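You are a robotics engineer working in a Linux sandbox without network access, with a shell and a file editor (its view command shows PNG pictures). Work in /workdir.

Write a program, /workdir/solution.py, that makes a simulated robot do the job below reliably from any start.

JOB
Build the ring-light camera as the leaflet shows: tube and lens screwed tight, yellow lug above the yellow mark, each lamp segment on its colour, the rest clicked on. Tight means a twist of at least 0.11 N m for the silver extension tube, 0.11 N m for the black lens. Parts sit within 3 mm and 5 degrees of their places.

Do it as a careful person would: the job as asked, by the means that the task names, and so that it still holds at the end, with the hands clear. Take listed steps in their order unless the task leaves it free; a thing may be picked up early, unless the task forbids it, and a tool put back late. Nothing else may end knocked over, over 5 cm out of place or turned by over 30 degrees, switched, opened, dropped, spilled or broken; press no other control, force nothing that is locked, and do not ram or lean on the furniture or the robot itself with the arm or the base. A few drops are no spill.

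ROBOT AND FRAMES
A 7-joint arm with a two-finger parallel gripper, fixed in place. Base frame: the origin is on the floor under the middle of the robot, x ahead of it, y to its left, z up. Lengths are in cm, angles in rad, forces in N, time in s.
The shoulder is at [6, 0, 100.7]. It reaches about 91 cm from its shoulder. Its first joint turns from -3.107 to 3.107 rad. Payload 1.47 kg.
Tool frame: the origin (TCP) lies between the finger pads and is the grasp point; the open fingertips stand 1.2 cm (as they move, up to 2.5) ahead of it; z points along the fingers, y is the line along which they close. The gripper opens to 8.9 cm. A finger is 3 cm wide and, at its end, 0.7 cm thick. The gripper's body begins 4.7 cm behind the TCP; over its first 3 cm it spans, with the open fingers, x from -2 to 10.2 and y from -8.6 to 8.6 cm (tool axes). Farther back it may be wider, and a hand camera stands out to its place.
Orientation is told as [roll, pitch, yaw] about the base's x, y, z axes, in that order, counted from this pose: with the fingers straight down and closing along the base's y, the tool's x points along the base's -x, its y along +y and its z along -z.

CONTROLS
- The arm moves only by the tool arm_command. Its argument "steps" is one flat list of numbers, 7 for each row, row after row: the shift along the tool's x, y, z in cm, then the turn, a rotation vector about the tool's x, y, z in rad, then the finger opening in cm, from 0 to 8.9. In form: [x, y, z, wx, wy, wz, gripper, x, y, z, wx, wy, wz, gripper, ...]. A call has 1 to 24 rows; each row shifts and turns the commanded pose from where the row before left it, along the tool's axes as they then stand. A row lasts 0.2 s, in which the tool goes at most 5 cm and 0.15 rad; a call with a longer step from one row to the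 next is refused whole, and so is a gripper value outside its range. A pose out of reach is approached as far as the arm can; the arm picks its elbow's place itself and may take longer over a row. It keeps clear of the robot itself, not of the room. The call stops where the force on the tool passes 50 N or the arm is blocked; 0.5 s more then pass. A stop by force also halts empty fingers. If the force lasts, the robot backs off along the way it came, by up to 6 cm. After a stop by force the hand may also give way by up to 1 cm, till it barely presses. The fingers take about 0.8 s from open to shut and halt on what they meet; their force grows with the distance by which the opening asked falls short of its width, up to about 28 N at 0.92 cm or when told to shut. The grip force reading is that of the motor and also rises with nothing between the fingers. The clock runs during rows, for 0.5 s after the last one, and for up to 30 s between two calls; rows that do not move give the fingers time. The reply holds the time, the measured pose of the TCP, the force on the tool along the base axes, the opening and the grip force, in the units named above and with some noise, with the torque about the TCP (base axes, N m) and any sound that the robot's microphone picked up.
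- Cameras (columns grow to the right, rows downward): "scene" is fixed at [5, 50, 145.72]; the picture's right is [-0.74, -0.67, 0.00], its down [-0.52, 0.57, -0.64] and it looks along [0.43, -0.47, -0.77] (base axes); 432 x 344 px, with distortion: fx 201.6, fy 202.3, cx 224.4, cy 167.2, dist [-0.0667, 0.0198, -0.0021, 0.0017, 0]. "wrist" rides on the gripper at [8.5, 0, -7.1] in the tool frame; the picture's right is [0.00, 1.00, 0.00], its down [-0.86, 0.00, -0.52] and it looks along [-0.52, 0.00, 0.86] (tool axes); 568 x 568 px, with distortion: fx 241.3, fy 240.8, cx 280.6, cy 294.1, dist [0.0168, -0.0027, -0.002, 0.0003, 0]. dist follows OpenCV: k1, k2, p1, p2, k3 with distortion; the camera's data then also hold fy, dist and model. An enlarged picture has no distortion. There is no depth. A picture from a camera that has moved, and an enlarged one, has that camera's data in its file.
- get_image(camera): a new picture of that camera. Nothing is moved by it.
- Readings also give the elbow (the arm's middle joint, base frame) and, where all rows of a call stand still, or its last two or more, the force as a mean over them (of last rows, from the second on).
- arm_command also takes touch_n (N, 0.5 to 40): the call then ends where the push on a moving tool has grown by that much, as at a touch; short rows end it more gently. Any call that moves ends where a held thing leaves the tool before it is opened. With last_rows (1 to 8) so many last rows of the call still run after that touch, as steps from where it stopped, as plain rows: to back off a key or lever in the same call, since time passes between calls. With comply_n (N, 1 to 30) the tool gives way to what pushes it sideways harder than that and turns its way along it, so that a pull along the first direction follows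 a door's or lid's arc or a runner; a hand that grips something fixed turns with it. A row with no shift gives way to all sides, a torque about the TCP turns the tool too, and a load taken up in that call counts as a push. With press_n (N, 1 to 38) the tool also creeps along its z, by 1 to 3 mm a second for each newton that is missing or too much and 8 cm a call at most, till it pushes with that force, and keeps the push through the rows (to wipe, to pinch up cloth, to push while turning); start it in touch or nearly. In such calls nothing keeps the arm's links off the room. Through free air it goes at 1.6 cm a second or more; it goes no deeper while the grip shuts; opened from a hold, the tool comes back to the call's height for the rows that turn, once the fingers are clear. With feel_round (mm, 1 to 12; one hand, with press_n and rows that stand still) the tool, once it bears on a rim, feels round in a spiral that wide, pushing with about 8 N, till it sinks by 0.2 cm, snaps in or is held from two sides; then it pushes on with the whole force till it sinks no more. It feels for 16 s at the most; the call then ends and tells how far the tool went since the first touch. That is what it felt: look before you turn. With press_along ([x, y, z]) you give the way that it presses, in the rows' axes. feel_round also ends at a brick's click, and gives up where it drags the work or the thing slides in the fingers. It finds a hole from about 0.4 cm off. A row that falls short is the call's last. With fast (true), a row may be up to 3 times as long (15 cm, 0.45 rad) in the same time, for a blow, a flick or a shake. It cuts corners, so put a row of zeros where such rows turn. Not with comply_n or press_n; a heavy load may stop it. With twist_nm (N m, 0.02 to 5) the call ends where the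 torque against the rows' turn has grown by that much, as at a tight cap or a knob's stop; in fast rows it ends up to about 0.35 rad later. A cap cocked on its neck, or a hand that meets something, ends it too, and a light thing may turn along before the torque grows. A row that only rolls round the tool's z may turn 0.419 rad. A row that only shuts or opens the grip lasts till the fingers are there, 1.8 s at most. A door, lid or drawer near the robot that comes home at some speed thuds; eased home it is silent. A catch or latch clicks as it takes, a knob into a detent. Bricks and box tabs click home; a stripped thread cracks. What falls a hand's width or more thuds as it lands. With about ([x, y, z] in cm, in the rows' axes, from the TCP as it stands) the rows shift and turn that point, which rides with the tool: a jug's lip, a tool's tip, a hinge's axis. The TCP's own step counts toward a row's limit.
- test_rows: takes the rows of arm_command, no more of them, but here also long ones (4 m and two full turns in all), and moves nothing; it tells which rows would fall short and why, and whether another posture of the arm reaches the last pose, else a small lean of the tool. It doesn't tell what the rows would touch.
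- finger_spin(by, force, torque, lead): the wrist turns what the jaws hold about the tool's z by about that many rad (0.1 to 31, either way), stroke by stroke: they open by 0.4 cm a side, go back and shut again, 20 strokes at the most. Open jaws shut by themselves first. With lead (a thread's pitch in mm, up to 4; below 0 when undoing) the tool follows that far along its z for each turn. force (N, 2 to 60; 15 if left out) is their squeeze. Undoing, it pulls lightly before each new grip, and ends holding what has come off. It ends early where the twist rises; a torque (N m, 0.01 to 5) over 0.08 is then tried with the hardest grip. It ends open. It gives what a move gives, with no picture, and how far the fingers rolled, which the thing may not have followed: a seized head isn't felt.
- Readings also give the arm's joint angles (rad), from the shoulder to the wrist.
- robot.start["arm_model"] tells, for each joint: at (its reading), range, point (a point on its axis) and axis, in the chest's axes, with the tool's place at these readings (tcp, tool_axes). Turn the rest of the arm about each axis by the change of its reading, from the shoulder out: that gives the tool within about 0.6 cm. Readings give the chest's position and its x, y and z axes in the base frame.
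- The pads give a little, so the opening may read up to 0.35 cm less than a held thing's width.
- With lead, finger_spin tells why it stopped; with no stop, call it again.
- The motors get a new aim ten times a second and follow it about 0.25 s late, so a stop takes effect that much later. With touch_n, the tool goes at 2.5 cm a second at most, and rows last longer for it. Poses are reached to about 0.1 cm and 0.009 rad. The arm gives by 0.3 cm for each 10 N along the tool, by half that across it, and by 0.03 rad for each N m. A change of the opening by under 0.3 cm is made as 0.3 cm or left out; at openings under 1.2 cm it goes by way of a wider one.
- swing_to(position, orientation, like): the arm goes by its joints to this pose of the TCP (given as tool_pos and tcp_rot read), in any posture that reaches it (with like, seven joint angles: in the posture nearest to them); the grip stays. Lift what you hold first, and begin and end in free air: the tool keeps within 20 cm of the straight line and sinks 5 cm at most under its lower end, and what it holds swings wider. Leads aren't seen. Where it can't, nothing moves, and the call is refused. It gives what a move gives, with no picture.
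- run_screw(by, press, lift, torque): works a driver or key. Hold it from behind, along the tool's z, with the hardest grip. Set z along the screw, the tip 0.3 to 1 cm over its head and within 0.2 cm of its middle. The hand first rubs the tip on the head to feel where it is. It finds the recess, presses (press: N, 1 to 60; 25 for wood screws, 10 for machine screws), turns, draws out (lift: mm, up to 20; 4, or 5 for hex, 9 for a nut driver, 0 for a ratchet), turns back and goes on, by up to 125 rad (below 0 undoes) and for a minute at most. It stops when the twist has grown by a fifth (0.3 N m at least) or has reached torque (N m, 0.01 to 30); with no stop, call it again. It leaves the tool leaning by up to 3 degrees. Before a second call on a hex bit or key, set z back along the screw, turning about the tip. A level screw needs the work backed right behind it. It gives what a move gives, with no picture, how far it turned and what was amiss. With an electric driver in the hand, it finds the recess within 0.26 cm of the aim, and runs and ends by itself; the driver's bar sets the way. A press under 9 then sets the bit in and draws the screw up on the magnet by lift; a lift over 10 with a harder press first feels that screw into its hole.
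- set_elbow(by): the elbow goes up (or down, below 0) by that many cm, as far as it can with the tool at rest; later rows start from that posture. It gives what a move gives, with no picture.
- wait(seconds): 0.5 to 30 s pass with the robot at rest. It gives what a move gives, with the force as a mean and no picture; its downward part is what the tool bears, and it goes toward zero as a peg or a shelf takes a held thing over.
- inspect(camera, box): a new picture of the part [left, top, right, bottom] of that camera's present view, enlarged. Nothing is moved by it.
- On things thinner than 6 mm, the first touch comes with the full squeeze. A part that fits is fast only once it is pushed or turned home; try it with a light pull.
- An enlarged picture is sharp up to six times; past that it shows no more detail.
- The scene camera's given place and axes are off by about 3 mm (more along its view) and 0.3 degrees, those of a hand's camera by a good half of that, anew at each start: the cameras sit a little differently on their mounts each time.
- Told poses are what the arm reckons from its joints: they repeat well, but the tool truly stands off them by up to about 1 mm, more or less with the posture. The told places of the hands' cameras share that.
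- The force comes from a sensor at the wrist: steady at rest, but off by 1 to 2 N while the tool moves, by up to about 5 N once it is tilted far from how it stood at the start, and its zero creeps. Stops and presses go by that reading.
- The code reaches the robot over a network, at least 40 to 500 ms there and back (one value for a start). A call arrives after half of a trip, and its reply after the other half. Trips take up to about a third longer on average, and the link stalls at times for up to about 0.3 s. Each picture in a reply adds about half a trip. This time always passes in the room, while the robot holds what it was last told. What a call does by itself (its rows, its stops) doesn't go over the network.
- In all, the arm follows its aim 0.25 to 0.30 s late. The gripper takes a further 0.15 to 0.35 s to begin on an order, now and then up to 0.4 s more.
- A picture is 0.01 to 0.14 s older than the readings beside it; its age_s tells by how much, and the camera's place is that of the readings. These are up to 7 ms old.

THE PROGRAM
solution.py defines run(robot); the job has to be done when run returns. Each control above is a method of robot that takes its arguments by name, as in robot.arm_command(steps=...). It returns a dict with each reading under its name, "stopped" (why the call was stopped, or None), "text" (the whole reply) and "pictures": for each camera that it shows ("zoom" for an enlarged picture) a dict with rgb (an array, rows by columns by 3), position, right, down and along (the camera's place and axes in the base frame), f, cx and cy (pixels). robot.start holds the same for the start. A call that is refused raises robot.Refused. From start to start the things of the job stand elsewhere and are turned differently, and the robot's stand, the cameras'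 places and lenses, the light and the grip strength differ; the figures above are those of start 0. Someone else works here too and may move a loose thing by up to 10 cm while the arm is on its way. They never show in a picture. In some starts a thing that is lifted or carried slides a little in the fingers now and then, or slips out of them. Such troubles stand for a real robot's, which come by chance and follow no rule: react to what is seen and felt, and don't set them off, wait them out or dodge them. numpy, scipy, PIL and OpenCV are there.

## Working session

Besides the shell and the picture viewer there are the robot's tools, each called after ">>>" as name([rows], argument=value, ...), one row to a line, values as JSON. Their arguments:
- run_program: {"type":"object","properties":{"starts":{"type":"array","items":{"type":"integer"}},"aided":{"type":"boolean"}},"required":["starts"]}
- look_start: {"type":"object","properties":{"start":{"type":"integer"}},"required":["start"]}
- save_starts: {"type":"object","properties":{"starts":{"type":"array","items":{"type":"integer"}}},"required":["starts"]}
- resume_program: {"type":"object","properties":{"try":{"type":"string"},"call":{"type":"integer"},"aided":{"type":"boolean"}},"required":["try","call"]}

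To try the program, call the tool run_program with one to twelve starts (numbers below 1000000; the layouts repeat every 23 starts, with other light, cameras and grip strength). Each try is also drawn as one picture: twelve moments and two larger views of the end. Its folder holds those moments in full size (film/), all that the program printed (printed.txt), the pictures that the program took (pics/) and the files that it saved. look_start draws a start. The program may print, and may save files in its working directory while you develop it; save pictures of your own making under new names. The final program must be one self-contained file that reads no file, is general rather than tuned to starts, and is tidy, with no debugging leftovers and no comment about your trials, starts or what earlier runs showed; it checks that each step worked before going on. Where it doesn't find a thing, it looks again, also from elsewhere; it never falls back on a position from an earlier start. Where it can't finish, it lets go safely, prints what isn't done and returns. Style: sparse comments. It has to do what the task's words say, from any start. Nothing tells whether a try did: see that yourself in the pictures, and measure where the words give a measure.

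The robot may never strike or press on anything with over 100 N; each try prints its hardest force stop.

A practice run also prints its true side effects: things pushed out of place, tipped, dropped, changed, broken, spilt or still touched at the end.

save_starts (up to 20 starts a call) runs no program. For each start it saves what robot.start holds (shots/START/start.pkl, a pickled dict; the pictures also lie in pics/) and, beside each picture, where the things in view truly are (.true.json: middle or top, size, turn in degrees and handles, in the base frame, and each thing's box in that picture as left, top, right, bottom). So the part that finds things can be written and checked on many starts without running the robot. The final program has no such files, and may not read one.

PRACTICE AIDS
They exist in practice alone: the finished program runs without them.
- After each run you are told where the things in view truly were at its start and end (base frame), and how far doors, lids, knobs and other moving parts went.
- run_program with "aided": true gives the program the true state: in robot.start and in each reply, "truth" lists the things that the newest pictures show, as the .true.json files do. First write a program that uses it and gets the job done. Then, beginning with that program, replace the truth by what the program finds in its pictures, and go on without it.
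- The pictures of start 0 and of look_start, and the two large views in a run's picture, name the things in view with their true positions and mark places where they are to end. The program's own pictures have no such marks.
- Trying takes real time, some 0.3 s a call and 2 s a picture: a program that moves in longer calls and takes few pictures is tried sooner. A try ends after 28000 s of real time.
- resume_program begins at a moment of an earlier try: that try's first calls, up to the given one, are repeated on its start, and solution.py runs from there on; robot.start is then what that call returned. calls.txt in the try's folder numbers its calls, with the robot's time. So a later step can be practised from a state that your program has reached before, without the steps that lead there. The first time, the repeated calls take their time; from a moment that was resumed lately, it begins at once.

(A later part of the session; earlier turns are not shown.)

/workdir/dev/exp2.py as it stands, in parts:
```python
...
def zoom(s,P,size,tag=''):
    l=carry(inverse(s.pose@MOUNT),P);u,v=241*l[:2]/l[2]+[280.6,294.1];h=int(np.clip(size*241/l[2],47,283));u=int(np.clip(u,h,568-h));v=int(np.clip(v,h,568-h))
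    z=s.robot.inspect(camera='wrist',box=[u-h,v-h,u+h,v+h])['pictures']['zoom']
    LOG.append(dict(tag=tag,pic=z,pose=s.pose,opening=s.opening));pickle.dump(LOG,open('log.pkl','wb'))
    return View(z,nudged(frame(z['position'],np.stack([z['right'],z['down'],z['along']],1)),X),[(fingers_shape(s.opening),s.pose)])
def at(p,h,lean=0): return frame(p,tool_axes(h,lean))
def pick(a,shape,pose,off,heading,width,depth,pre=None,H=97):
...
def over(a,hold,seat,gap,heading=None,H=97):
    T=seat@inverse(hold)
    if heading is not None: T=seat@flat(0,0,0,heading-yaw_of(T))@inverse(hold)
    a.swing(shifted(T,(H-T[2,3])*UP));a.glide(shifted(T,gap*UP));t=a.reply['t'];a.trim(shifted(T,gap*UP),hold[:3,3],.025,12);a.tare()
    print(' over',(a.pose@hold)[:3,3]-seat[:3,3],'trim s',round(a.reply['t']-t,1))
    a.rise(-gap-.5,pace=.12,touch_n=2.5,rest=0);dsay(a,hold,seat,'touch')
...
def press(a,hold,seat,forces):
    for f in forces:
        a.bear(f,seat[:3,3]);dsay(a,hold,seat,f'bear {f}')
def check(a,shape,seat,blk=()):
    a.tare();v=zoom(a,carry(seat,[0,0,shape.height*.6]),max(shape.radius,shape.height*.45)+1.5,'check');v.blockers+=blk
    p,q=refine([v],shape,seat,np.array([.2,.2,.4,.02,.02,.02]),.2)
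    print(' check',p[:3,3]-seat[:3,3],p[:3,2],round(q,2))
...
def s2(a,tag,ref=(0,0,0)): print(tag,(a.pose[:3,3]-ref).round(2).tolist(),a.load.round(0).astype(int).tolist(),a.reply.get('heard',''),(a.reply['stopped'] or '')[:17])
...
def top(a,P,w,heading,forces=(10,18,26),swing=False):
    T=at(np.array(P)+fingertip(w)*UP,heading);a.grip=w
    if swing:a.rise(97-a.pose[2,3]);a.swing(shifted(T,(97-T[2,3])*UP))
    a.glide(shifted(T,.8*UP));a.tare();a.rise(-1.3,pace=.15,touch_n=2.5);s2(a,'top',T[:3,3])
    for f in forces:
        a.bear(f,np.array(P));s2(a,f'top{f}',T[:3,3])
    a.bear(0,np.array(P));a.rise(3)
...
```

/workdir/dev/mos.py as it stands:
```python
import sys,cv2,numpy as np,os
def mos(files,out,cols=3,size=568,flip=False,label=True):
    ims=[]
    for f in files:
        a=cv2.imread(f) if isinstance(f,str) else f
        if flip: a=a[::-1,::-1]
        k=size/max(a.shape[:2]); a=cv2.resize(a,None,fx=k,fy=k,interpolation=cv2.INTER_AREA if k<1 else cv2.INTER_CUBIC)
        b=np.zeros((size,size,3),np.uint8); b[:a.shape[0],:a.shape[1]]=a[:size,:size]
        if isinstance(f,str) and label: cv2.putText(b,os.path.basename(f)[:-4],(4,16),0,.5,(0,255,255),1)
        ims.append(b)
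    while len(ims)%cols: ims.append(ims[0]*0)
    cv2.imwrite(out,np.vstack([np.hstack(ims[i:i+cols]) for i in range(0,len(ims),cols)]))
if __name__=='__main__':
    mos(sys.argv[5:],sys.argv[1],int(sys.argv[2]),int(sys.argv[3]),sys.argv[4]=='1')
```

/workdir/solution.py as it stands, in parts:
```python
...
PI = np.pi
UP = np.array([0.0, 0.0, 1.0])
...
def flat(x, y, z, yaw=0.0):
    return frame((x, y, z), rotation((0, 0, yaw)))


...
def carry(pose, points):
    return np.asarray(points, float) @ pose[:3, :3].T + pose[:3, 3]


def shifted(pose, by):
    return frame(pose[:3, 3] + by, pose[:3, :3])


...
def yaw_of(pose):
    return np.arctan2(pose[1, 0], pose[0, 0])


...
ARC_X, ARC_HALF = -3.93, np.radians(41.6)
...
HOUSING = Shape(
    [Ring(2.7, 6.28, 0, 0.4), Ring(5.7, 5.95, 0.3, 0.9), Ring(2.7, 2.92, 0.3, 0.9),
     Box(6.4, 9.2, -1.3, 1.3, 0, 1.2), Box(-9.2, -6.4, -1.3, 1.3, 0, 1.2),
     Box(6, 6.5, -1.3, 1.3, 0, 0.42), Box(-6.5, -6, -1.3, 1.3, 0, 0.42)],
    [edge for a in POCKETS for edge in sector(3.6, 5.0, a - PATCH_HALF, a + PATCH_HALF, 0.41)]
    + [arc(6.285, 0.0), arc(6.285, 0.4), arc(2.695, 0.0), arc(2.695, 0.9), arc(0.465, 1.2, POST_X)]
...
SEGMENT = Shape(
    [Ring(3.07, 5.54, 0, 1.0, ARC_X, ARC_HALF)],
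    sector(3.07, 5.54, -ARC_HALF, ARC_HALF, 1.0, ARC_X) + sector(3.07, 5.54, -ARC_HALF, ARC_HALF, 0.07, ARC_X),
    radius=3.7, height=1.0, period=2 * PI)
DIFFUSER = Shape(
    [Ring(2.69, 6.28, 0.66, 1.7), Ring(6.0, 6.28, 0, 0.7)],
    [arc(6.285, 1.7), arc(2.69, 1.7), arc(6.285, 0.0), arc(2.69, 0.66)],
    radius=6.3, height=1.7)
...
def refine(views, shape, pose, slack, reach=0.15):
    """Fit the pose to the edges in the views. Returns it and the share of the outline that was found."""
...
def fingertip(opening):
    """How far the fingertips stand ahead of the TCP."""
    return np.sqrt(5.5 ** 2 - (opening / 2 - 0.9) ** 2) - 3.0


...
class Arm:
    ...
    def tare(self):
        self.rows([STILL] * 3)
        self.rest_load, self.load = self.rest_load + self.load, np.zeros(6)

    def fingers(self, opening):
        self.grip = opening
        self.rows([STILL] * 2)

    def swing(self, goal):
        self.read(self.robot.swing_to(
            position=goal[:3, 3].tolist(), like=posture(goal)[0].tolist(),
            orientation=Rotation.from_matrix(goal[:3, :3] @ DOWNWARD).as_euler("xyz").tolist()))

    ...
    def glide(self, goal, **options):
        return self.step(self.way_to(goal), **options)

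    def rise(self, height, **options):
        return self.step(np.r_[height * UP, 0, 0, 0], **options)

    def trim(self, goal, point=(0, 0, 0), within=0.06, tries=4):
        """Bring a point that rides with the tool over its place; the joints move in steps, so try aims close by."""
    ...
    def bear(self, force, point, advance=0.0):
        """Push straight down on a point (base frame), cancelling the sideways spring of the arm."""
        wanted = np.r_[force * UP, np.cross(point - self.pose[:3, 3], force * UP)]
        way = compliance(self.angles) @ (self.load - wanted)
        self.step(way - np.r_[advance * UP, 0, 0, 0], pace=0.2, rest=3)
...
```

View /tmp/m.png

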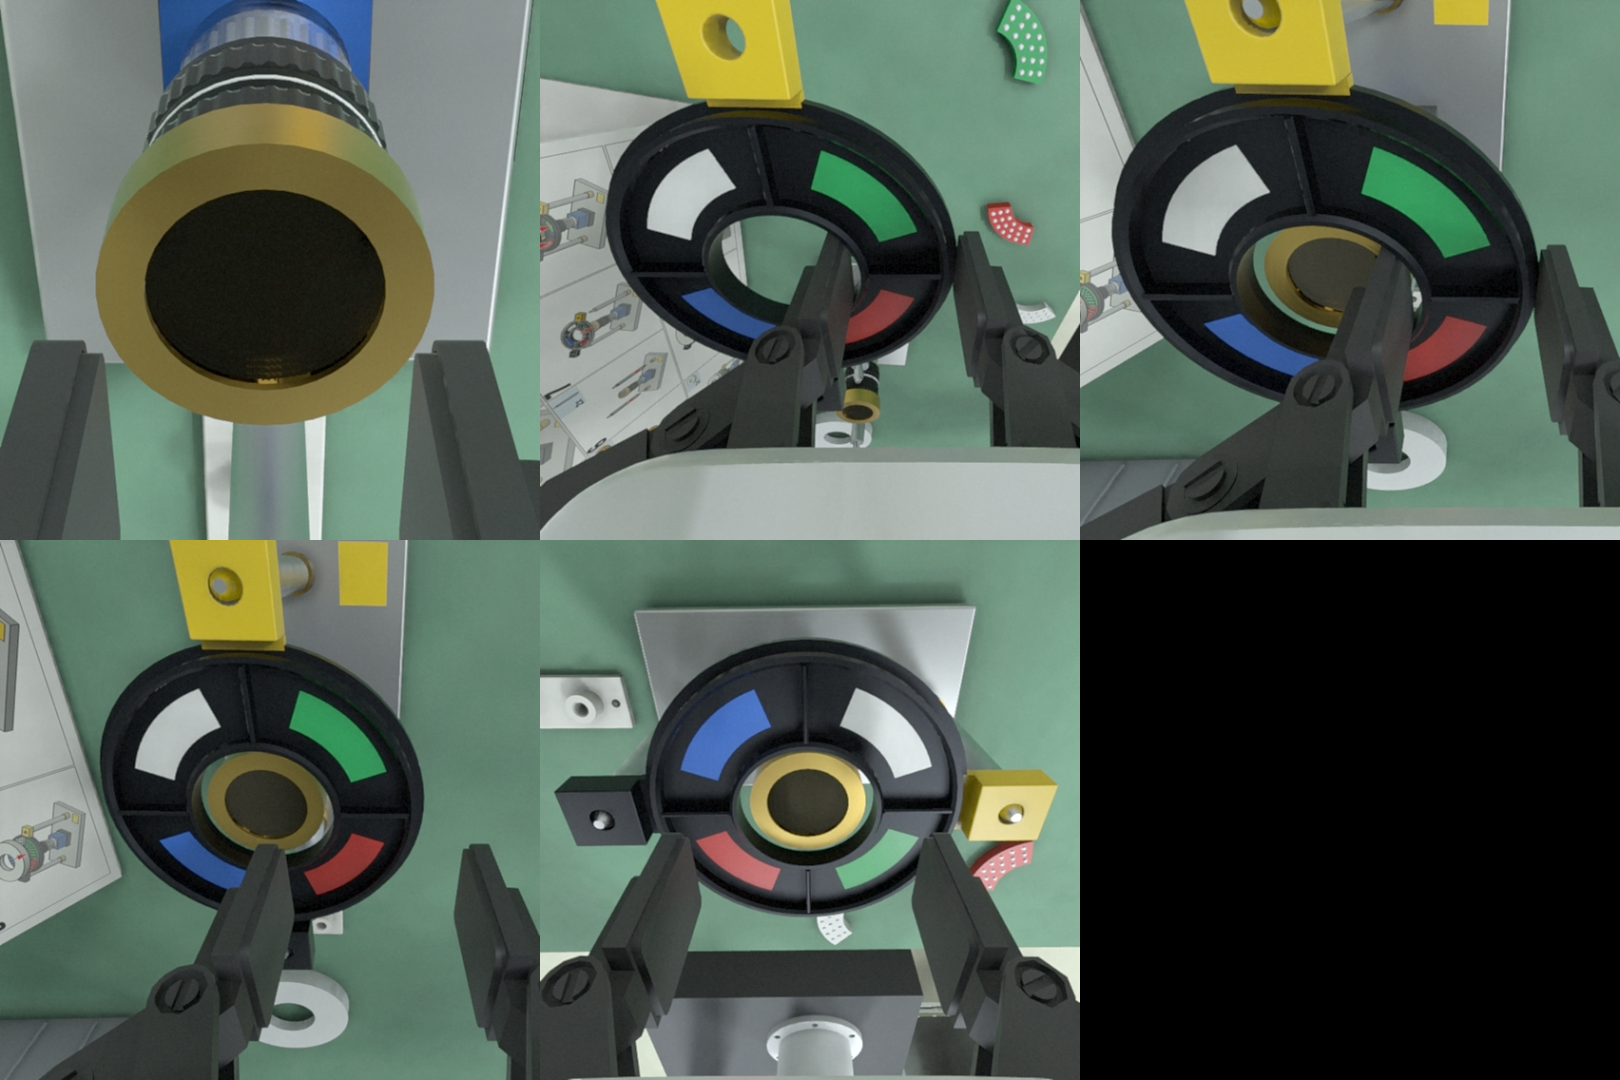

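```bash
cd /workdir && cat > dev/e6.py <<'EOF'
B=flat(52.55,.68,74,np.radians(-89.4));S_H=B@flat(0,0,12.6)
def pull(a,P,w,heading,depth,forces=(-2,-4)):
    T=at(np.array(P)+(fingertip(w)-depth)*UP,heading);a.grip=w+1.2
    a.glide(shifted(T,2.5*UP));a.glide(T,pace=.5);a.trim(T,within=.03,tries=8);a.tare();a.fingers(w+.1);a.fingers(w-.4);s2(a,'grip',T[:3,3])
    for f in forces:
        a.bear(f,np.array(P));s2(a,f'pull{f}',T[:3,3])
    a.fingers(w+1.2);a.rise(3)
def run(robot):
    a=Arm(robot)
    pull(a,carry(S_H,[7.8,0,1.2]),2.6,D(-89.4),.9,(-2,-4,-4,-4))
    top(a,carry(S_H,[7.8,0,1.2]),1.3,D(-89.4),(10,18,24,30,36))
    top(a,carry(S_H,[-7.8,0,1.2]),1.3,D(-89.4),(10,18,24,30,36))
    pull(a,carry(S_H,[-7.8,0,1.2]),2.6,D(-89.4),.9,(-2,-4,-4,-4))
    print(a.sounds)
EOF
cat src/[a-e]_*.py dev/exp2.py dev/e6.py > solution.py
```

```text
(no output)
```

>>> resume_program(try="runs/015_start21", call=340)

```text
start 21: the program ran to its end; ended at 601 s after 44 calls; force stops 0; side effects: none; picture: runs/016_start21/film.png
truly, at the start (base frame, cm): camera base middle [52.6, 0.7, 75.4], turned -89.0 degrees; ring housing middle [54.8, -27.1, 74.6], turned -84.0 degrees; white lamp segment middle [30.9, -1.8, 74.5], turned 97.0 degrees; blue lamp segment middle [49.4, -43.3, 74.5], turned -5.0 degrees; red lamp segment middle [37.5, -16.2, 74.5], turned 53.0 degrees; green lamp segment middle [41.4, -34.2, 74.5], turned -145.0 degrees; blue camera middle [62.2, 18.7, 76.2], turned -77.0 degrees; silver extension tube middle [39.4, 0.2, 75.2], turned 121.0 degrees; black lens middle [35.9, 13.2, 76.3], turned 105.0 degrees; brass-rimmed filter middle [35.1, 44.4, 74.6], turned 172.0 degrees; pillar middle [52.6, 20.5, 80.9], turned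 -90.0 degrees; pillar middle [52.6, 15.5, 80.9], turned -90.0 degrees; white diffuser ring middle [56.7, 35.1, 74.8], turned -128.0 degrees; leaflet middle [77.9, -5.6, 87.3], turned -94.0 degrees
truly, at the end (base frame, cm): camera base middle [52.6, 0.7, 75.4], turned -89.0 degrees; ring housing middle [52.6, 0.8, 87.2], turned -89.0 degrees; white lamp segment middle [30.9, -1.8, 74.5], turned 97.0 degrees; blue lamp segment middle [49.4, -43.3, 74.5], turned -5.0 degrees; red lamp segment middle [37.5, -16.2, 74.5], turned 53.0 degrees; green lamp segment middle [41.4, -34.2, 74.5], turned -145.0 degrees; blue camera middle [52.6, 0.7, 78.0], turned -90.0 degrees; silver extension tube middle [52.6, 0.7, 81.0], turned 114.0 degrees; black lens middle [52.6, 0.7, 84.1], turned -41.0 degrees; brass-rimmed filter middle [52.6, 0.7, 86.4], turned 81.0 degrees; pillar middle [52.5, 8.5, 81.9], turned -91.0 degrees; pillar middle [52.6, -7.1, 81.9], turned 90.0 degrees; white diffuser ring middle [56.7, 35.1, 74.8], turned -128.0 degrees; leaflet middle [77.9, -5.6, 87.3], turned -94.0 degrees
grip [0.01, 0.02, 0.02] [0, 0, 0, -5, -1, -1]  
pull-2 [0.05, -0.05, 0.07] [0, 0, -1, -11, -2, -1]  
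pull-4 [0.08, -0.05, 0.26] [0, 0, -2, -9, 6, -2]  
pull-4 [0.1, -0.01, 0.38] [-2, 0, -2, -12, 9, -1]  
pull-4 [0.1, -0.01, 0.42] [-1, 0, -2, -5, -2, -2]  
top [0.01, -0.01, 0.02] [0, 0, 0, -5, -1, -1]  stopped in row 9:
top10 [0.03, -0.02, 0.01] [0, 0, 9, -7, 3, 0]  
top18 [0.02, -0.02, 0.01] [0, 0, 17, -4, 5, 0]  
top24 [0.03, -0.02, 0.01] [-1, 0, 23, -3, 13, -1]  
top30 [0.04, -0.02, 0.01] [0, 0, 29, -1, -3, -1]  
top36 [0.05, -0.02, 0.01] [0, 0, 35, 4, 0, -2]  
top [0.05, 0.03, 0.02] [0, 0, 1, 1, 2, 1]  stopped in row 8:
top10 [0.05, 0.03, 0.01] [0, 0, 9, -10, 5, 2]  
top18 [0.05, 0.03, 0.01] [-1, 0, 17, 3, 11, 0]  
top24 [0.07, 0.03, 0.01] [0, 1, 23, -6, -3, -2]  
top30 [0.06, 0.03, 0.01] [-1, 0, 29, -11, 6, 0]  
top36 [0.05, 0.03, 0.01] [-1, -1, 36, -9, 7, 2]  
grip [-0.01, -0.01, 0.0] [0, 0, 0, 0, 5, -1]  
pull-2 [0.11, -0.04, 0.04] [0, 1, -1, 10, 5, -7]  
pull-4 [0.1, -0.02, 0.23] [0, 0, -1, 12, 1, -1]  
pull-4 [0.09, 0.08, 0.35] [-1, 0, -1, 9, 6, -4]  
pull-4 [0.12, 0.02, 0.52] [-1, 0, -2, 14, 7, -2]  
[]
```

```bash
cd /workdir && ls runs/002_start1/pics runs/004_start21/pics | grep png; cat runs/004_start21/solution.py | head -60
```

```text
000_scene.png
000_wrist.png
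000_scene.png
000_wrist.png
002_wrist.png
003_zoom.png
004_zoom.png
005_zoom.png
006_zoom.png
008_wrist.png
009_zoom.png
012_wrist.png
013_zoom.png
015_wrist.png
016_zoom.png
018_wrist.png
019_zoom.png
022_wrist.png
023_zoom.png
025_wrist.png
026_zoom.png
028_wrist.png
029_zoom.png
032_wrist.png
033_zoom.png
035_wrist.png
036_zoom.png
import numpy as np, cv2, pickle, json
from scipy.spatial.transform import Rotation as Rot
R0=np.diag([-1.,1.,-1.])
def rot(rpy): return Rot.from_euler('xyz',rpy).as_matrix()@R0
def rpy(R): return Rot.from_matrix(R@R0).as_euler('xyz')
class Arm:
    def __init__(s,robot):
        s.robot=robot; s.r=robot.start; s.grip=8.9
    @property
    def p(s): return np.array(s.r['tool_pos'],float)
    @property
    def R(s): return rot(s.r['tcp_rot'])
    def rows(s,p0,R0_,p1,R1,g,step=4.5,turn=.14):
        w=Rot.from_matrix(R0_.T@R1).as_rotvec()
        n=int(max(1,np.ceil(np.linalg.norm(p1-p0)/step),np.ceil(np.linalg.norm(w)/turn)))
        out=[];R=R0_
        for i in range(n):
            out.append([*(R.T@(p1-p0)/n),*(w/n),g]); R=R@Rot.from_rotvec(w/n).as_matrix()
        return out
    def go(s,p,R=None,g=None,step=4.5,**kw):
        if g is not None: s.grip=g
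        R=s.R if R is None else R
        rows=s.rows(s.p,s.R,np.array(p,float),R,s.grip,step)
        for i in range(0,len(rows),24):
            s.r=s.robot.arm_command(steps=[float(v) for r in rows[i:i+24] for v in r],**kw)
        return s.r
def project(pic,P):
    d=np.asarray(P,float)-pic['position']
    x=d@pic['right']/(d@pic['along']);y=d@pic['down']/(d@pic['along'])
    k1,k2,p1,p2,k3=pic.get('dist',np.zeros(5)) if pic.get('dist') is not None else np.zeros(5)
    r2=x*x+y*y;q=1+k1*r2+k2*r2*r2
    xd=x*q+2*p1*x*y+p2*(r2+2*x*x);yd=y*q+p1*(r2+2*y*y)+2*p2*x*y
    return np.stack([pic['f']*xd+pic['cx'],pic.get('fy',pic['f'])*yd+pic['cy']],-1)
def run(robot):
    a=Arm(robot)
    th=robot.start['truth']
    print(th)
    r=a.go([52,-4,100],rot([0,-0.5,0]))
    print(r['text'], r.keys())
    pic=robot.get_image(camera='wrist')['pictures']['wrist']
    u,v=project(pic,[77.9,-5.6,87.3])
    for dx in(-1,1):
        for dy in(-1,1):
            z=robot.inspect(camera='wrist',box=[int(u+dx*75-90),int(v+dy*60-90),int(u+dx*75+90),int(v+dy*60+90)])
    print(z['text'],{k:(v if k!='rgb' else v.shape) for k,v in z['pictures']['zoom'].items()})
    pts=[(52.6,0.7,75.4,13),(54.8,-27.1,74.6,11),(37.5,-16.2,74.5,5),(39.4,.2,75.2,3),(35.9,13.2,76.3,4),(35.1,44.4,74.6,4),(56.7,35.1,74.8,8),(62.2,18.7,76.2,4),(52.6,18,80,9)]
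    for x,y,zz,s in pts:
        r=a.go([x-2,y,93 if y>15 and x>45 and y<30 else 90],rot([0,0,0]))
        pic=r['pictures'].get('wrist') or robot.get_image(camera='wrist')['pictures']['wrist']
        u,v=project(pic,[x,y,zz]); h=int(s*241/np.linalg.norm(pic['position']-[x,y,zz]))
        robot.inspect(camera='wrist',box=[int(u-h),int(v-h),int(u+h),int(v+h)])
```

View /workdir/runs/016_start21/film.png

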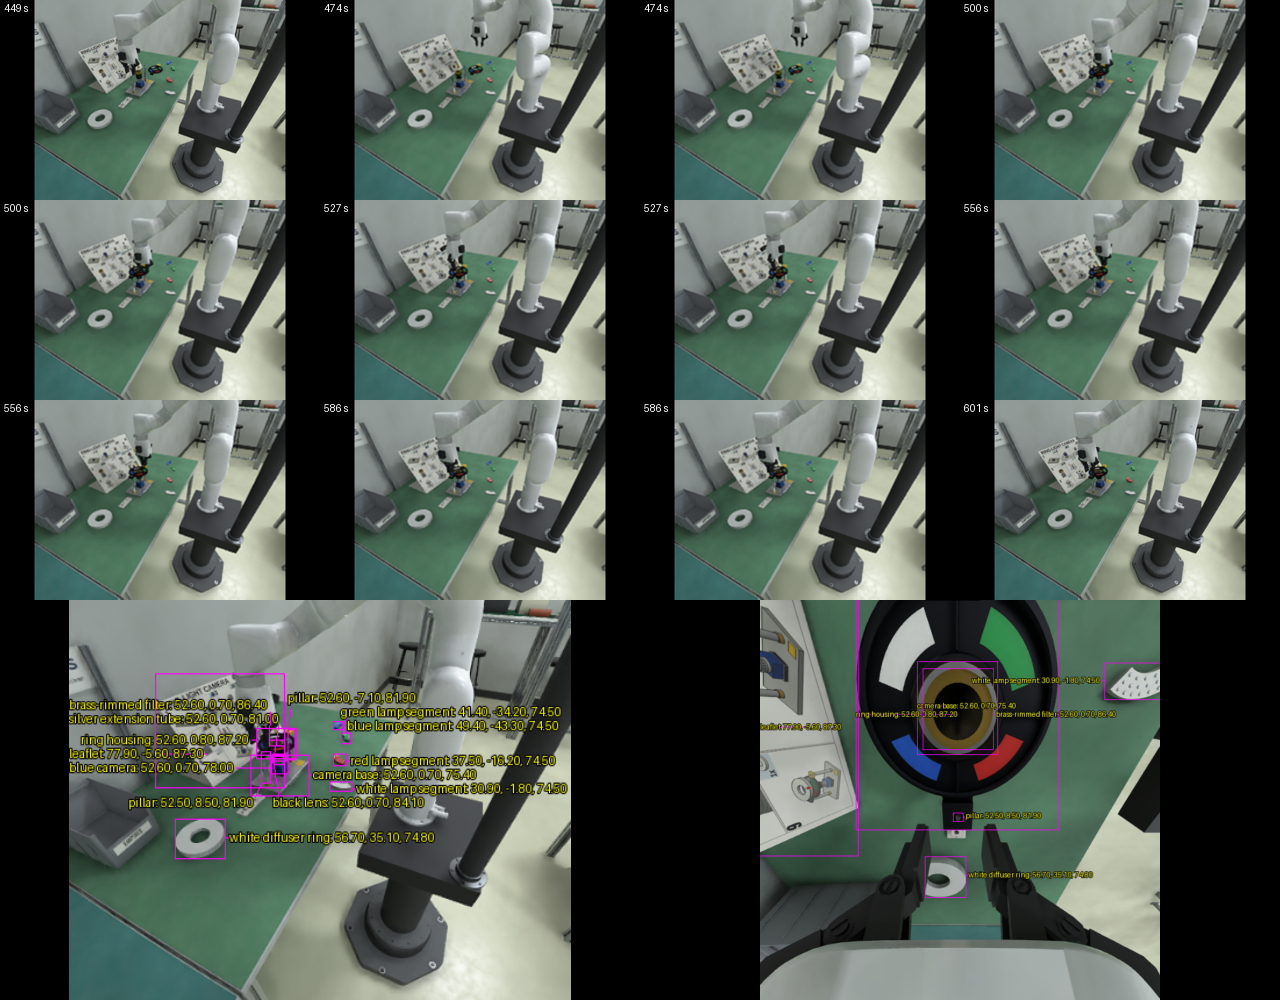

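```bash
cd /workdir && P=runs/004_start21/pics; python3 dev/mos.py /tmp/m.png 2 800 1 $P/006_zoom.png $P/004_zoom.png $P/005_zoom.png $P/003_zoom.png
```

```text
(no output)
```

View /tmp/m.png

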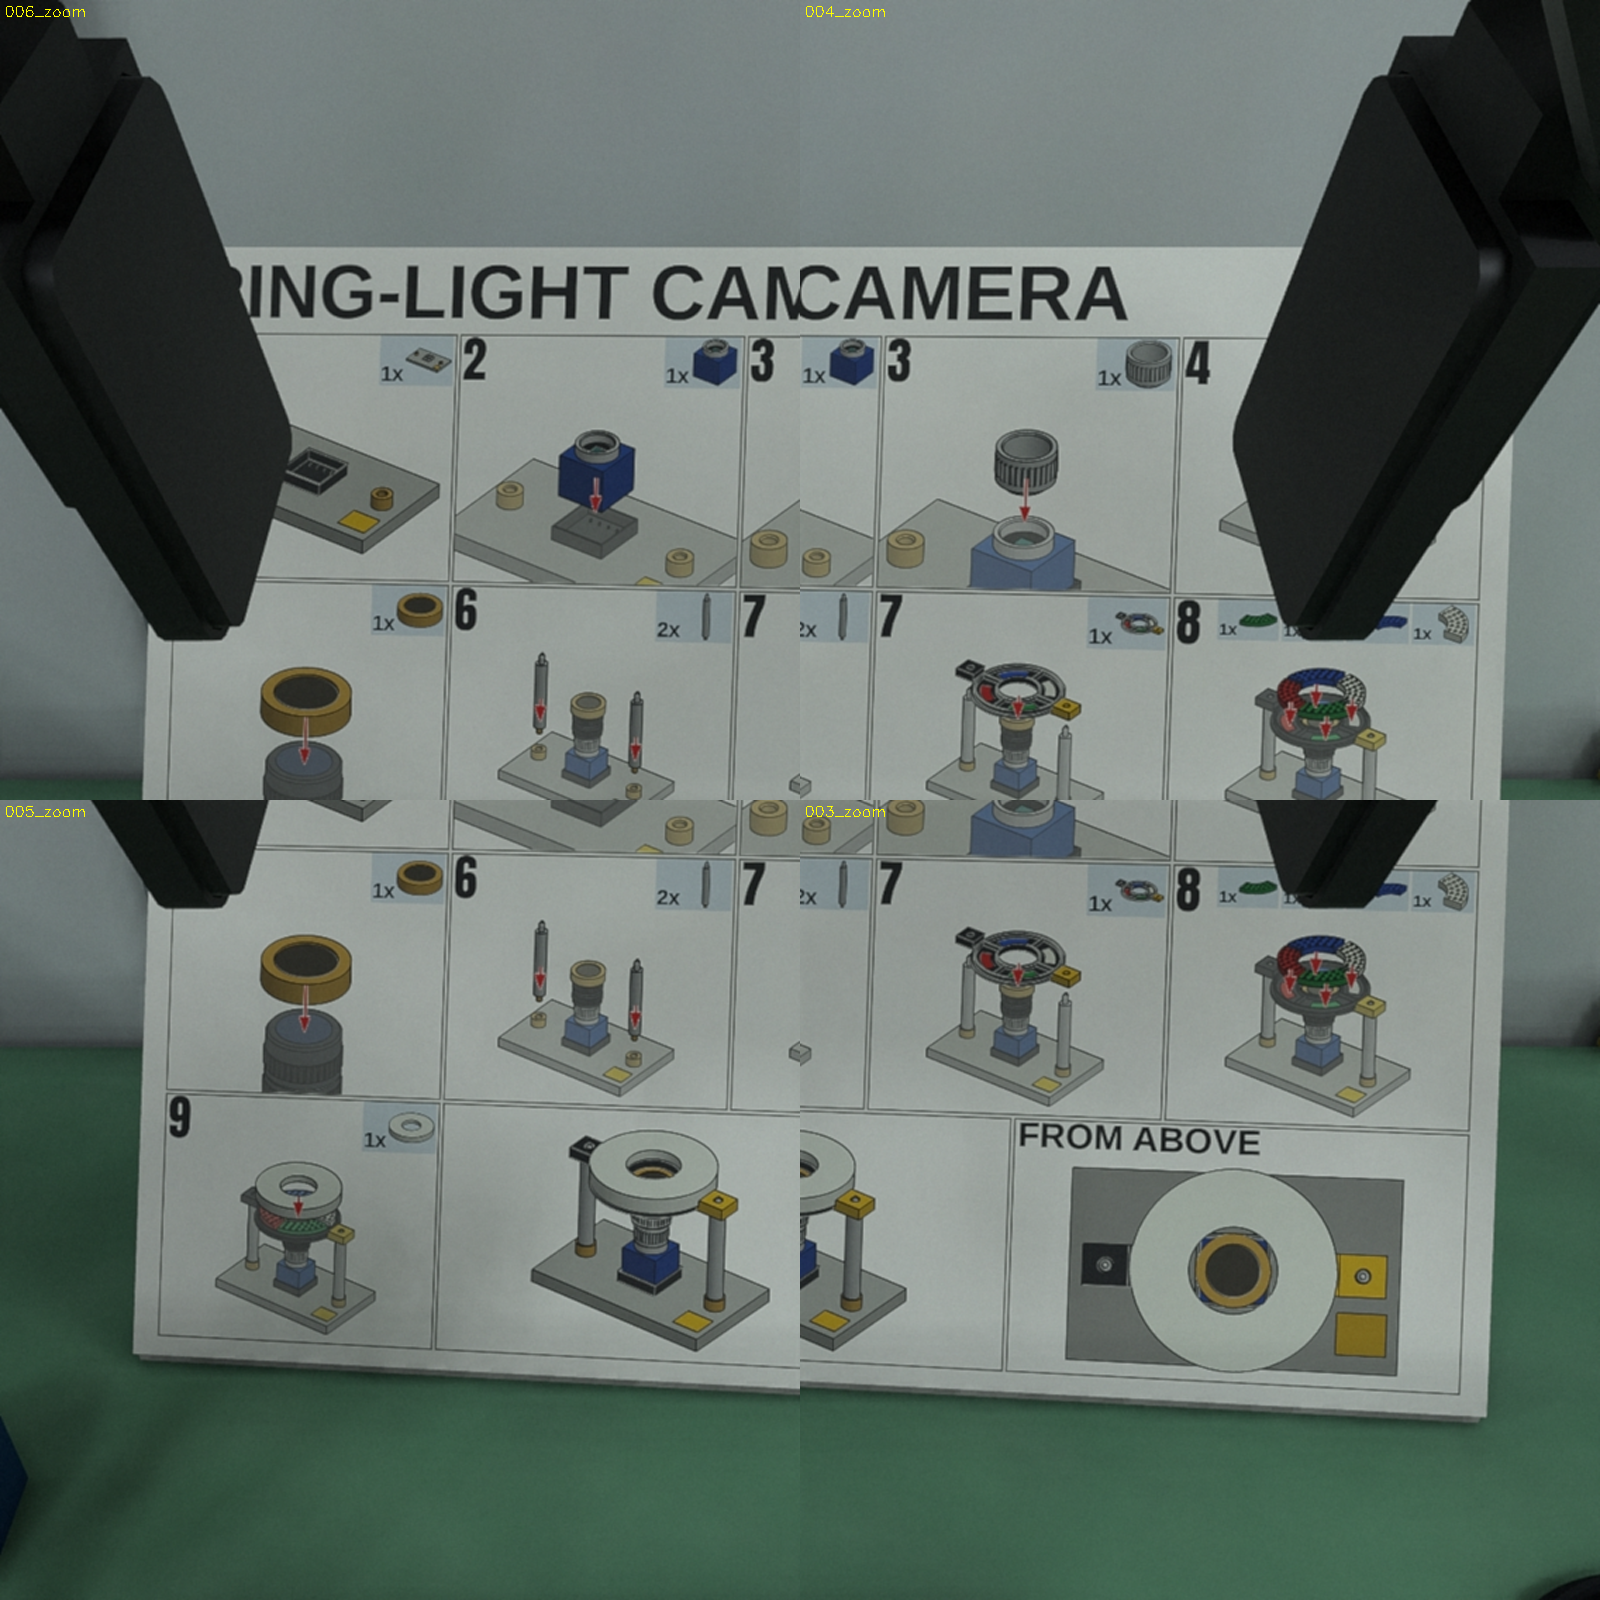

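```bash
cd /workdir && cat > dev/e7.py <<'EOF'
B=flat(52.55,.68,74,np.radians(-89.4));S_H=B@flat(0,0,12.6)
def locate(a,shape,seat):
    a.tare();v=zoom(a,carry(seat,[0,0,shape.height*.6]),max(shape.radius,shape.height*.45)+1.5,'loc')
    p,q=refine([v],shape,seat,np.array([.2,.2,.01,.002,.002,.03]),.2);print(' loc',p[:3,3],np.degrees(yaw_of(p)),q);return p
def run(robot):
    a=Arm(robot);a.grip=8.9
    a.glide(at([52.5,17,100],D(-90)));a.swing(at([52.5,17,100],D(90)));a.glide(at([52.5,17,95],D(90),D(-40)));a.glide(at([52.5,13.5,86.5],D(90),D(-40)),touch_n=6);a.tare()
    zoom(a,carry(S_H,[-7.8,0,0]),2);a.glide(at([52.5,17,95],D(90),D(-40)));a.glide(at([52.5,17,100],D(90)))
    a.glide(at([50.5,.7,96],D(0)));H=locate(a,HOUSING,S_H)
    for S,ang in((flat(37.53,-16.30,74,D(53.3)),225),(flat(30.9,-1.8,74,D(97)),45)):
        seat=H@flat(0,0,.4,D(ang))@flat(-ARC_X,0,0)
        hold=pick(a,SEGMENT,S,(.18,0),yaw_of(S)-PI/2,2.86,.35)
        over(a,hold,seat,1.3);zoom(a,seat[:3,3],5);press(a,hold,seat,(0,))
        a.fingers(3.7);a.rise(3);check(a,SEGMENT,seat,[(HOUSING,H)])
        top(a,carry(seat,[.3,0,1]),0,yaw_of(a.pose),(3,5,7))
        check(a,SEGMENT,seat,[(HOUSING,H)])
    print(a.sounds)
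EOF
cat src/[a-e]_*.py dev/exp2.py dev/e7.py > solution.py; tail -1 runs/016_start21/calls.txt
```

```text
384 601.2 s arm_command
```

>>> resume_program(try="runs/016_start21", call=384)

```text
start 21: the program ran to its end; ended at 709 s after 75 calls; force stops 0; side effects: none; picture: runs/017_start21/film.png
truly, at the start (base frame, cm): camera base middle [52.6, 0.7, 75.4], turned -89.0 degrees; ring housing middle [54.8, -27.1, 74.6], turned -84.0 degrees; white lamp segment middle [30.9, -1.8, 74.5], turned 97.0 degrees; blue lamp segment middle [49.4, -43.3, 74.5], turned -5.0 degrees; red lamp segment middle [37.5, -16.2, 74.5], turned 53.0 degrees; green lamp segment middle [41.4, -34.2, 74.5], turned -145.0 degrees; blue camera middle [62.2, 18.7, 76.2], turned -77.0 degrees; silver extension tube middle [39.4, 0.2, 75.2], turned 121.0 degrees; black lens middle [35.9, 13.2, 76.3], turned 105.0 degrees; brass-rimmed filter middle [35.1, 44.4, 74.6], turned 172.0 degrees; pillar middle [52.6, 20.5, 80.9], turned -90.0 degrees; pillar middle [52.6, 15.5, 80.9], turned -90.0 degrees; white diffuser ring middle [56.7, 35.1, 74.8], turned -128.0 degrees; leaflet middle [77.9, -5.6, 87.3], turned -94.0 degrees
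truly, at the end (base frame, cm): camera base middle [52.6, 0.7, 75.4], turned -89.0 degrees; ring housing middle [52.6, 0.8, 87.2], turned -89.0 degrees; white lamp segment middle [55.4, -2.0, 87.5], turned -44.0 degrees; blue lamp segment middle [49.4, -43.3, 74.5], turned -5.0 degrees; red lamp segment middle [49.8, 3.4, 87.5], turned 136.0 degrees; green lamp segment middle [41.4, -34.2, 74.5], turned -145.0 degrees; blue camera middle [52.6, 0.7, 78.0], turned -90.0 degrees; silver extension tube middle [52.6, 0.7, 81.0], turned 114.0 degrees; black lens middle [52.6, 0.7, 84.1], turned -41.0 degrees; brass-rimmed filter middle [52.6, 0.7, 86.4], turned 81.0 degrees; pillar middle [52.5, 8.5, 81.9], turned -91.0 degrees; pillar middle [52.6, -7.1, 81.9], turned 90.0 degrees; white diffuser ring middle [56.7, 35.1, 74.8], turned -128.0 degrees; leaflet middle [77.9, -5.6, 87.3], turned -94.0 degrees
 loc [52.631  0.696 86.589] -89.34062369812256 0.9505747126436782
shut [37.62, -16.18, 76.87] [0.0, 0.0, 2.501] W [-0.1, 0.1, -0.0, 0.0, -4.0, 1.0] op 2.88
 in hand [-0.033 -0.045  0.076] [-0.001  0.007  0.008] 0.85
 over [-0.028 -0.011  1.365] trim s 5.5
touch [0.04, -0.0, 0.33] [0, 0, 1, 2, -1, -1]  stopped in row 12
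bear 0 [0.05, -0.0, 0.33] [0, 0, 1, 0, -3, 0]  
 check [ 0.009 -0.081  0.054] [-0.005  0.001  1.   ] 0.88
top [0.01, -0.03, 0.09] [0, 0, 0, -4, -1, 1]  stopped in row 8:
top3 [-0.08, -0.03, -0.02] [-1, 0, 2, -4, -2, 0]  
top5 [-0.15, -0.01, -0.06] [-3, 0, 6, -2, 0, 1]  
top7 [-0.18, -0.02, -0.07] [1, 1, 5, -2, -10, 0]  
 check [ 0.073 -0.07   0.051] [-0.007  0.001  1.   ] 0.87
shut [30.9, -1.61, 76.83] [0.002, 0.005, -3.019] W [0.2, -0.2, 0.2, -5.0, 3.0, 1.0] op 2.88
 in hand [-0.011 -0.092  0.072] [-0.    -0.004  0.007] 0.77
 over [-0.008  0.004  1.285] trim s 2.2
touch [0.01, 0.01, 0.35] [0, 0, 1, 4, 5, 1]  stopped in row 11
bear 0 [0.01, 0.01, 0.35] [0, 0, 1, 3, 1, 0]  
 check [0.06  0.006 0.068] [0.009 0.001 1.   ] 0.93
top [-0.01, -0.02, 0.04] [0, 0, 1, 1, 4, 1]  stopped in row 9:
top3 [0.0, -0.02, 0.03] [0, 0, 2, 0, 4, 0]  
top5 [0.0, -0.03, 0.01] [1, 0, 5, 0, 7, 0]  
top7 [0.02, -0.05, -0.0] [1, -1, 6, -5, 9, 3]  
 check [ 0.064 -0.007  0.068] [ 0.014 -0.     1.   ] 0.9
[]
```

```bash
cd /workdir && cat > dev/logmos.py <<'EOF'
import sys,pickle
sys.path.insert(0,'/workdir/dev')
from mos import mos
import numpy as np
L=pickle.load(open(sys.argv[1]+'/log.pkl','rb'))
if len(sys.argv)>2: L=[L[int(i)] for i in sys.argv[2:]]
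mos([(255*(l['pic']['rgb'][:,:,::-1]/255)**.7).astype(np.uint8) for l in L],'/tmp/m.png',3,480)
EOF
python3 dev/logmos.py runs/017_start21 0 2 3 4 6 9
```

```text
(no output)
```

View /tmp/m.png

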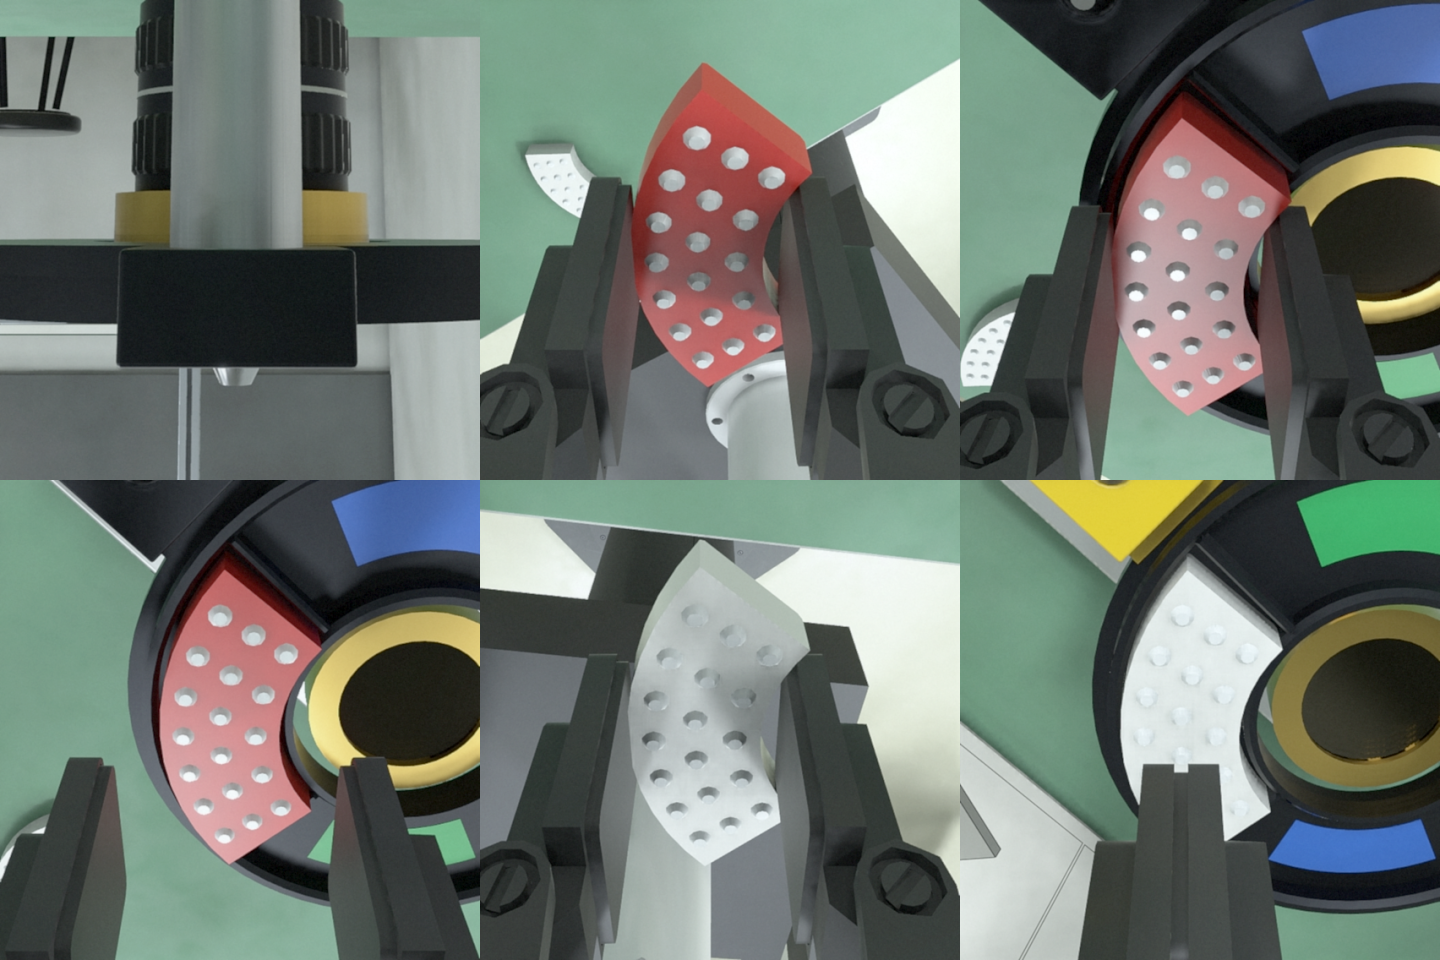

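```bash
cd /workdir && cat > dev/e8.py <<'EOF'
B=flat(52.55,.68,74,np.radians(-89.4));H=flat(52.62,.70,86.6,np.radians(-89.35))
def run(robot):
    a=Arm(robot)
    for S,ang in((flat(49.4,-43.3,74,D(-5)),135),(flat(41.4,-34.2,74,D(-145)),315)):
        seat=H@flat(0,0,.4,D(ang))@flat(-ARC_X,0,0)
        hold=pick(a,SEGMENT,S,(.18,0),yaw_of(S)+(-1 if ang==135 else 1)*PI/2,2.86,.42)
        over(a,hold,seat,1.3)
        a.fingers(3.7);a.rise(3)
    top(a,carry(seat,[.3,0,1]),0,yaw_of(a.pose),(6,12,18,22,26,30))
    hold=pick(a,DIFFUSER,flat(56.74,35.08,74,0),(-4.26,0),D(90),4.03,.6)
    seat=H@flat(0,0,.4)
    over(a,hold,seat,1.6,D(90));zoom(a,seat[:3,3],9)
    a.fingers(5.2);a.rise(4);check(a,DIFFUSER,seat)
    top(a,carry(seat,[0,0,1.7]),7.0,D(0),(8,14,20,26,32))
    check(a,DIFFUSER,seat)
    print(a.sounds)
EOF
cat src/[a-e]_*.py dev/exp2.py dev/e8.py > solution.py; tail -1 runs/017_start21/calls.txt
```

```text
459 709.1 s inspect
```

>>> resume_program(try="runs/017_start21", call=458)

```text
start 21: the program ran to its end; ended at 835 s after 85 calls; force stops 0; side effects: none; picture: runs/018_start21/film.png
truly, at the start (base frame, cm): camera base middle [52.6, 0.7, 75.4], turned -89.0 degrees; ring housing middle [54.8, -27.1, 74.6], turned -84.0 degrees; white lamp segment middle [30.9, -1.8, 74.5], turned 97.0 degrees; blue lamp segment middle [49.4, -43.3, 74.5], turned -5.0 degrees; red lamp segment middle [37.5, -16.2, 74.5], turned 53.0 degrees; green lamp segment middle [41.4, -34.2, 74.5], turned -145.0 degrees; blue camera middle [62.2, 18.7, 76.2], turned -77.0 degrees; silver extension tube middle [39.4, 0.2, 75.2], turned 121.0 degrees; black lens middle [35.9, 13.2, 76.3], turned 105.0 degrees; brass-rimmed filter middle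 [35.1, 44.4, 74.6], turned 172.0 degrees; pillar middle [52.6, 20.5, 80.9], turned -90.0 degrees; pillar middle [52.6, 15.5, 80.9], turned -90.0 degrees; white diffuser ring middle [56.7, 35.1, 74.8], turned -128.0 degrees; leaflet middle [77.9, -5.6, 87.3], turned -94.0 degrees
truly, at the end (base frame, cm): camera base middle [52.6, 0.7, 75.4], turned -89.0 degrees; ring housing middle [52.6, 0.7, 87.2], turned -89.0 degrees; red lamp segment middle [49.8, 3.5, 87.5], turned 136.0 degrees; blue camera middle [52.6, 0.7, 78.0], turned -90.0 degrees; silver extension tube middle [52.6, 0.7, 81.0], turned 114.0 degrees; black lens middle [52.6, 0.7, 84.1], turned -41.0 degrees; brass-rimmed filter middle [52.6, 0.7, 86.4], turned 81.0 degrees; pillar middle [52.5, 8.5, 81.9], turned -91.0 degrees; pillar middle [52.6, -7.1, 81.9], turned 90.0 degrees; white diffuser ring middle [52.6, 0.8, 88.0], turned -129.0 degrees; leaflet middle [77.9, -5.6, 87.3], turned -94.0 degrees
shut [49.59, -43.35, 76.88] [0.0, 0.0, 1.482] W [0.3, 0.2, 0.2, -5.0, 11.0, 0.0] op 2.88
 in hand [ 0.109 -0.093  0.037] [-0.002  0.008 -0.005] 0.85
 over [0.    0.031 1.296] trim s 6.9
touch [0.0, 0.03, 0.25] [0, 0, 1, -2, 1, 2]  stopped in row 12
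shut [41.26, -34.26, 76.86] [-0.002, 0.002, 2.182] W [0.1, -0.0, 0.3, -1.0, -2.0, 1.0] op 2.88
 in hand [-0.053  0.092  0.013] [ 0.002 -0.002  0.016] 0.83
 over [0.029 0.005 1.243] trim s 7.7
touch [0.01, 0.03, 0.25] [0, 0, 0, -1, -5, 0]  stopped in row 12
top [0.04, 0.01, 0.06] [0, 0, 0, -2, 2, 0]  stopped in row 7:
top6 [-0.04, -0.01, -0.01] [-1, 1, 5, -3, 0, -1]  
top12 [-0.09, -0.02, -0.09] [-1, 0, 11, -4, -7, 0]  
top18 [-0.12, -0.01, -0.13] [0, 0, 16, -9, -23, -2]  
top22 [-0.13, 0.02, -0.14] [0, -1, 21, -12, -24, 0]  
top26 [-0.14, 0.01, -0.14] [-2, 0, 25, -14, -28, -2]  
top30 [-0.16, 0.04, -0.16] [0, 0, 27, -21, -31, 0]  
shut [52.49, 35.13, 77.0] [0.005, 0.002, -1.569] W [-0.1, -0.1, 0.1, 0.0, -4.0, 4.0] op 3.95
 in hand [0.055 0.028 0.046] [-0.    -0.003 -0.   ] 0.87
 over [-0.02   0.008  1.615] trim s 2.9
touch [0.03, 0.04, 0.34] [0, 0, 1, 1, -5, -1]  stopped in row 12
 check [0.029 0.009 0.294] [ 0.021 -0.022  1.   ] 0.97
top [0.07, -0.04, 0.38] [0, 0, 1, 1, 1, 0]  stopped in row 6:
top8 [0.0, -0.03, 0.32] [0, 0, 6, 8, 5, 0]  
top14 [-0.01, 0.02, 0.25] [1, 0, 11, 21, 8, -2]  
top20 [-0.02, -0.01, 0.23] [1, 0, 19, 4, 12, -2]  
top26 [0.0, 0.0, 0.21] [0, 0, 24, 18, 17, -1]  
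top32 [0.05, -0.02, 0.13] [1, 0, 30, 5, 20, -2]  
 check [0.019 0.021 0.126] [-0.001  0.002  1.   ] 0.99
[]
```

```bash
cd /workdir && python3 dev/logmos.py runs/018_start21 2 3 4 5; cat > dev/e9.py <<'EOF'
B=flat(52.55,.68,74,np.radians(-89.4));H=flat(52.62,.70,86.6,np.radians(-89.35))
def pull(a,P,w,heading,depth,forces=(-2,-4)):
    T=at(np.array(P)+(fingertip(w)-depth)*UP,heading);a.grip=w+1.2
    a.glide(shifted(T,2.5*UP));a.glide(T,pace=.5);a.trim(T,within=.03,tries=8);a.tare();a.fingers(w+.1);a.fingers(w-.4);s2(a,'grip',T[:3,3])
    for f in forces:
        a.bear(f,np.array(P));s2(a,f'pull{f}',T[:3,3])
    a.fingers(w+1.2);a.rise(3)
def run(robot):
    a=Arm(robot)
    seat=H@flat(0,0,.4)
    top(a,carry(seat,[0,0,1.7]),7.0,D(0),(8,14,20,24,28,32,36,40))
    check(a,DIFFUSER,seat)
    pull(a,carry(seat,[0,-4.26,1.7]),4.0,D(90),.9,(-2,-3,-3))
    print(a.sounds)
EOF
cat src/[a-e]_*.py dev/exp2.py dev/e9.py > solution.py; tail -1 runs/018_start21/calls.txt
```

```text
543 834.7 s inspect
```

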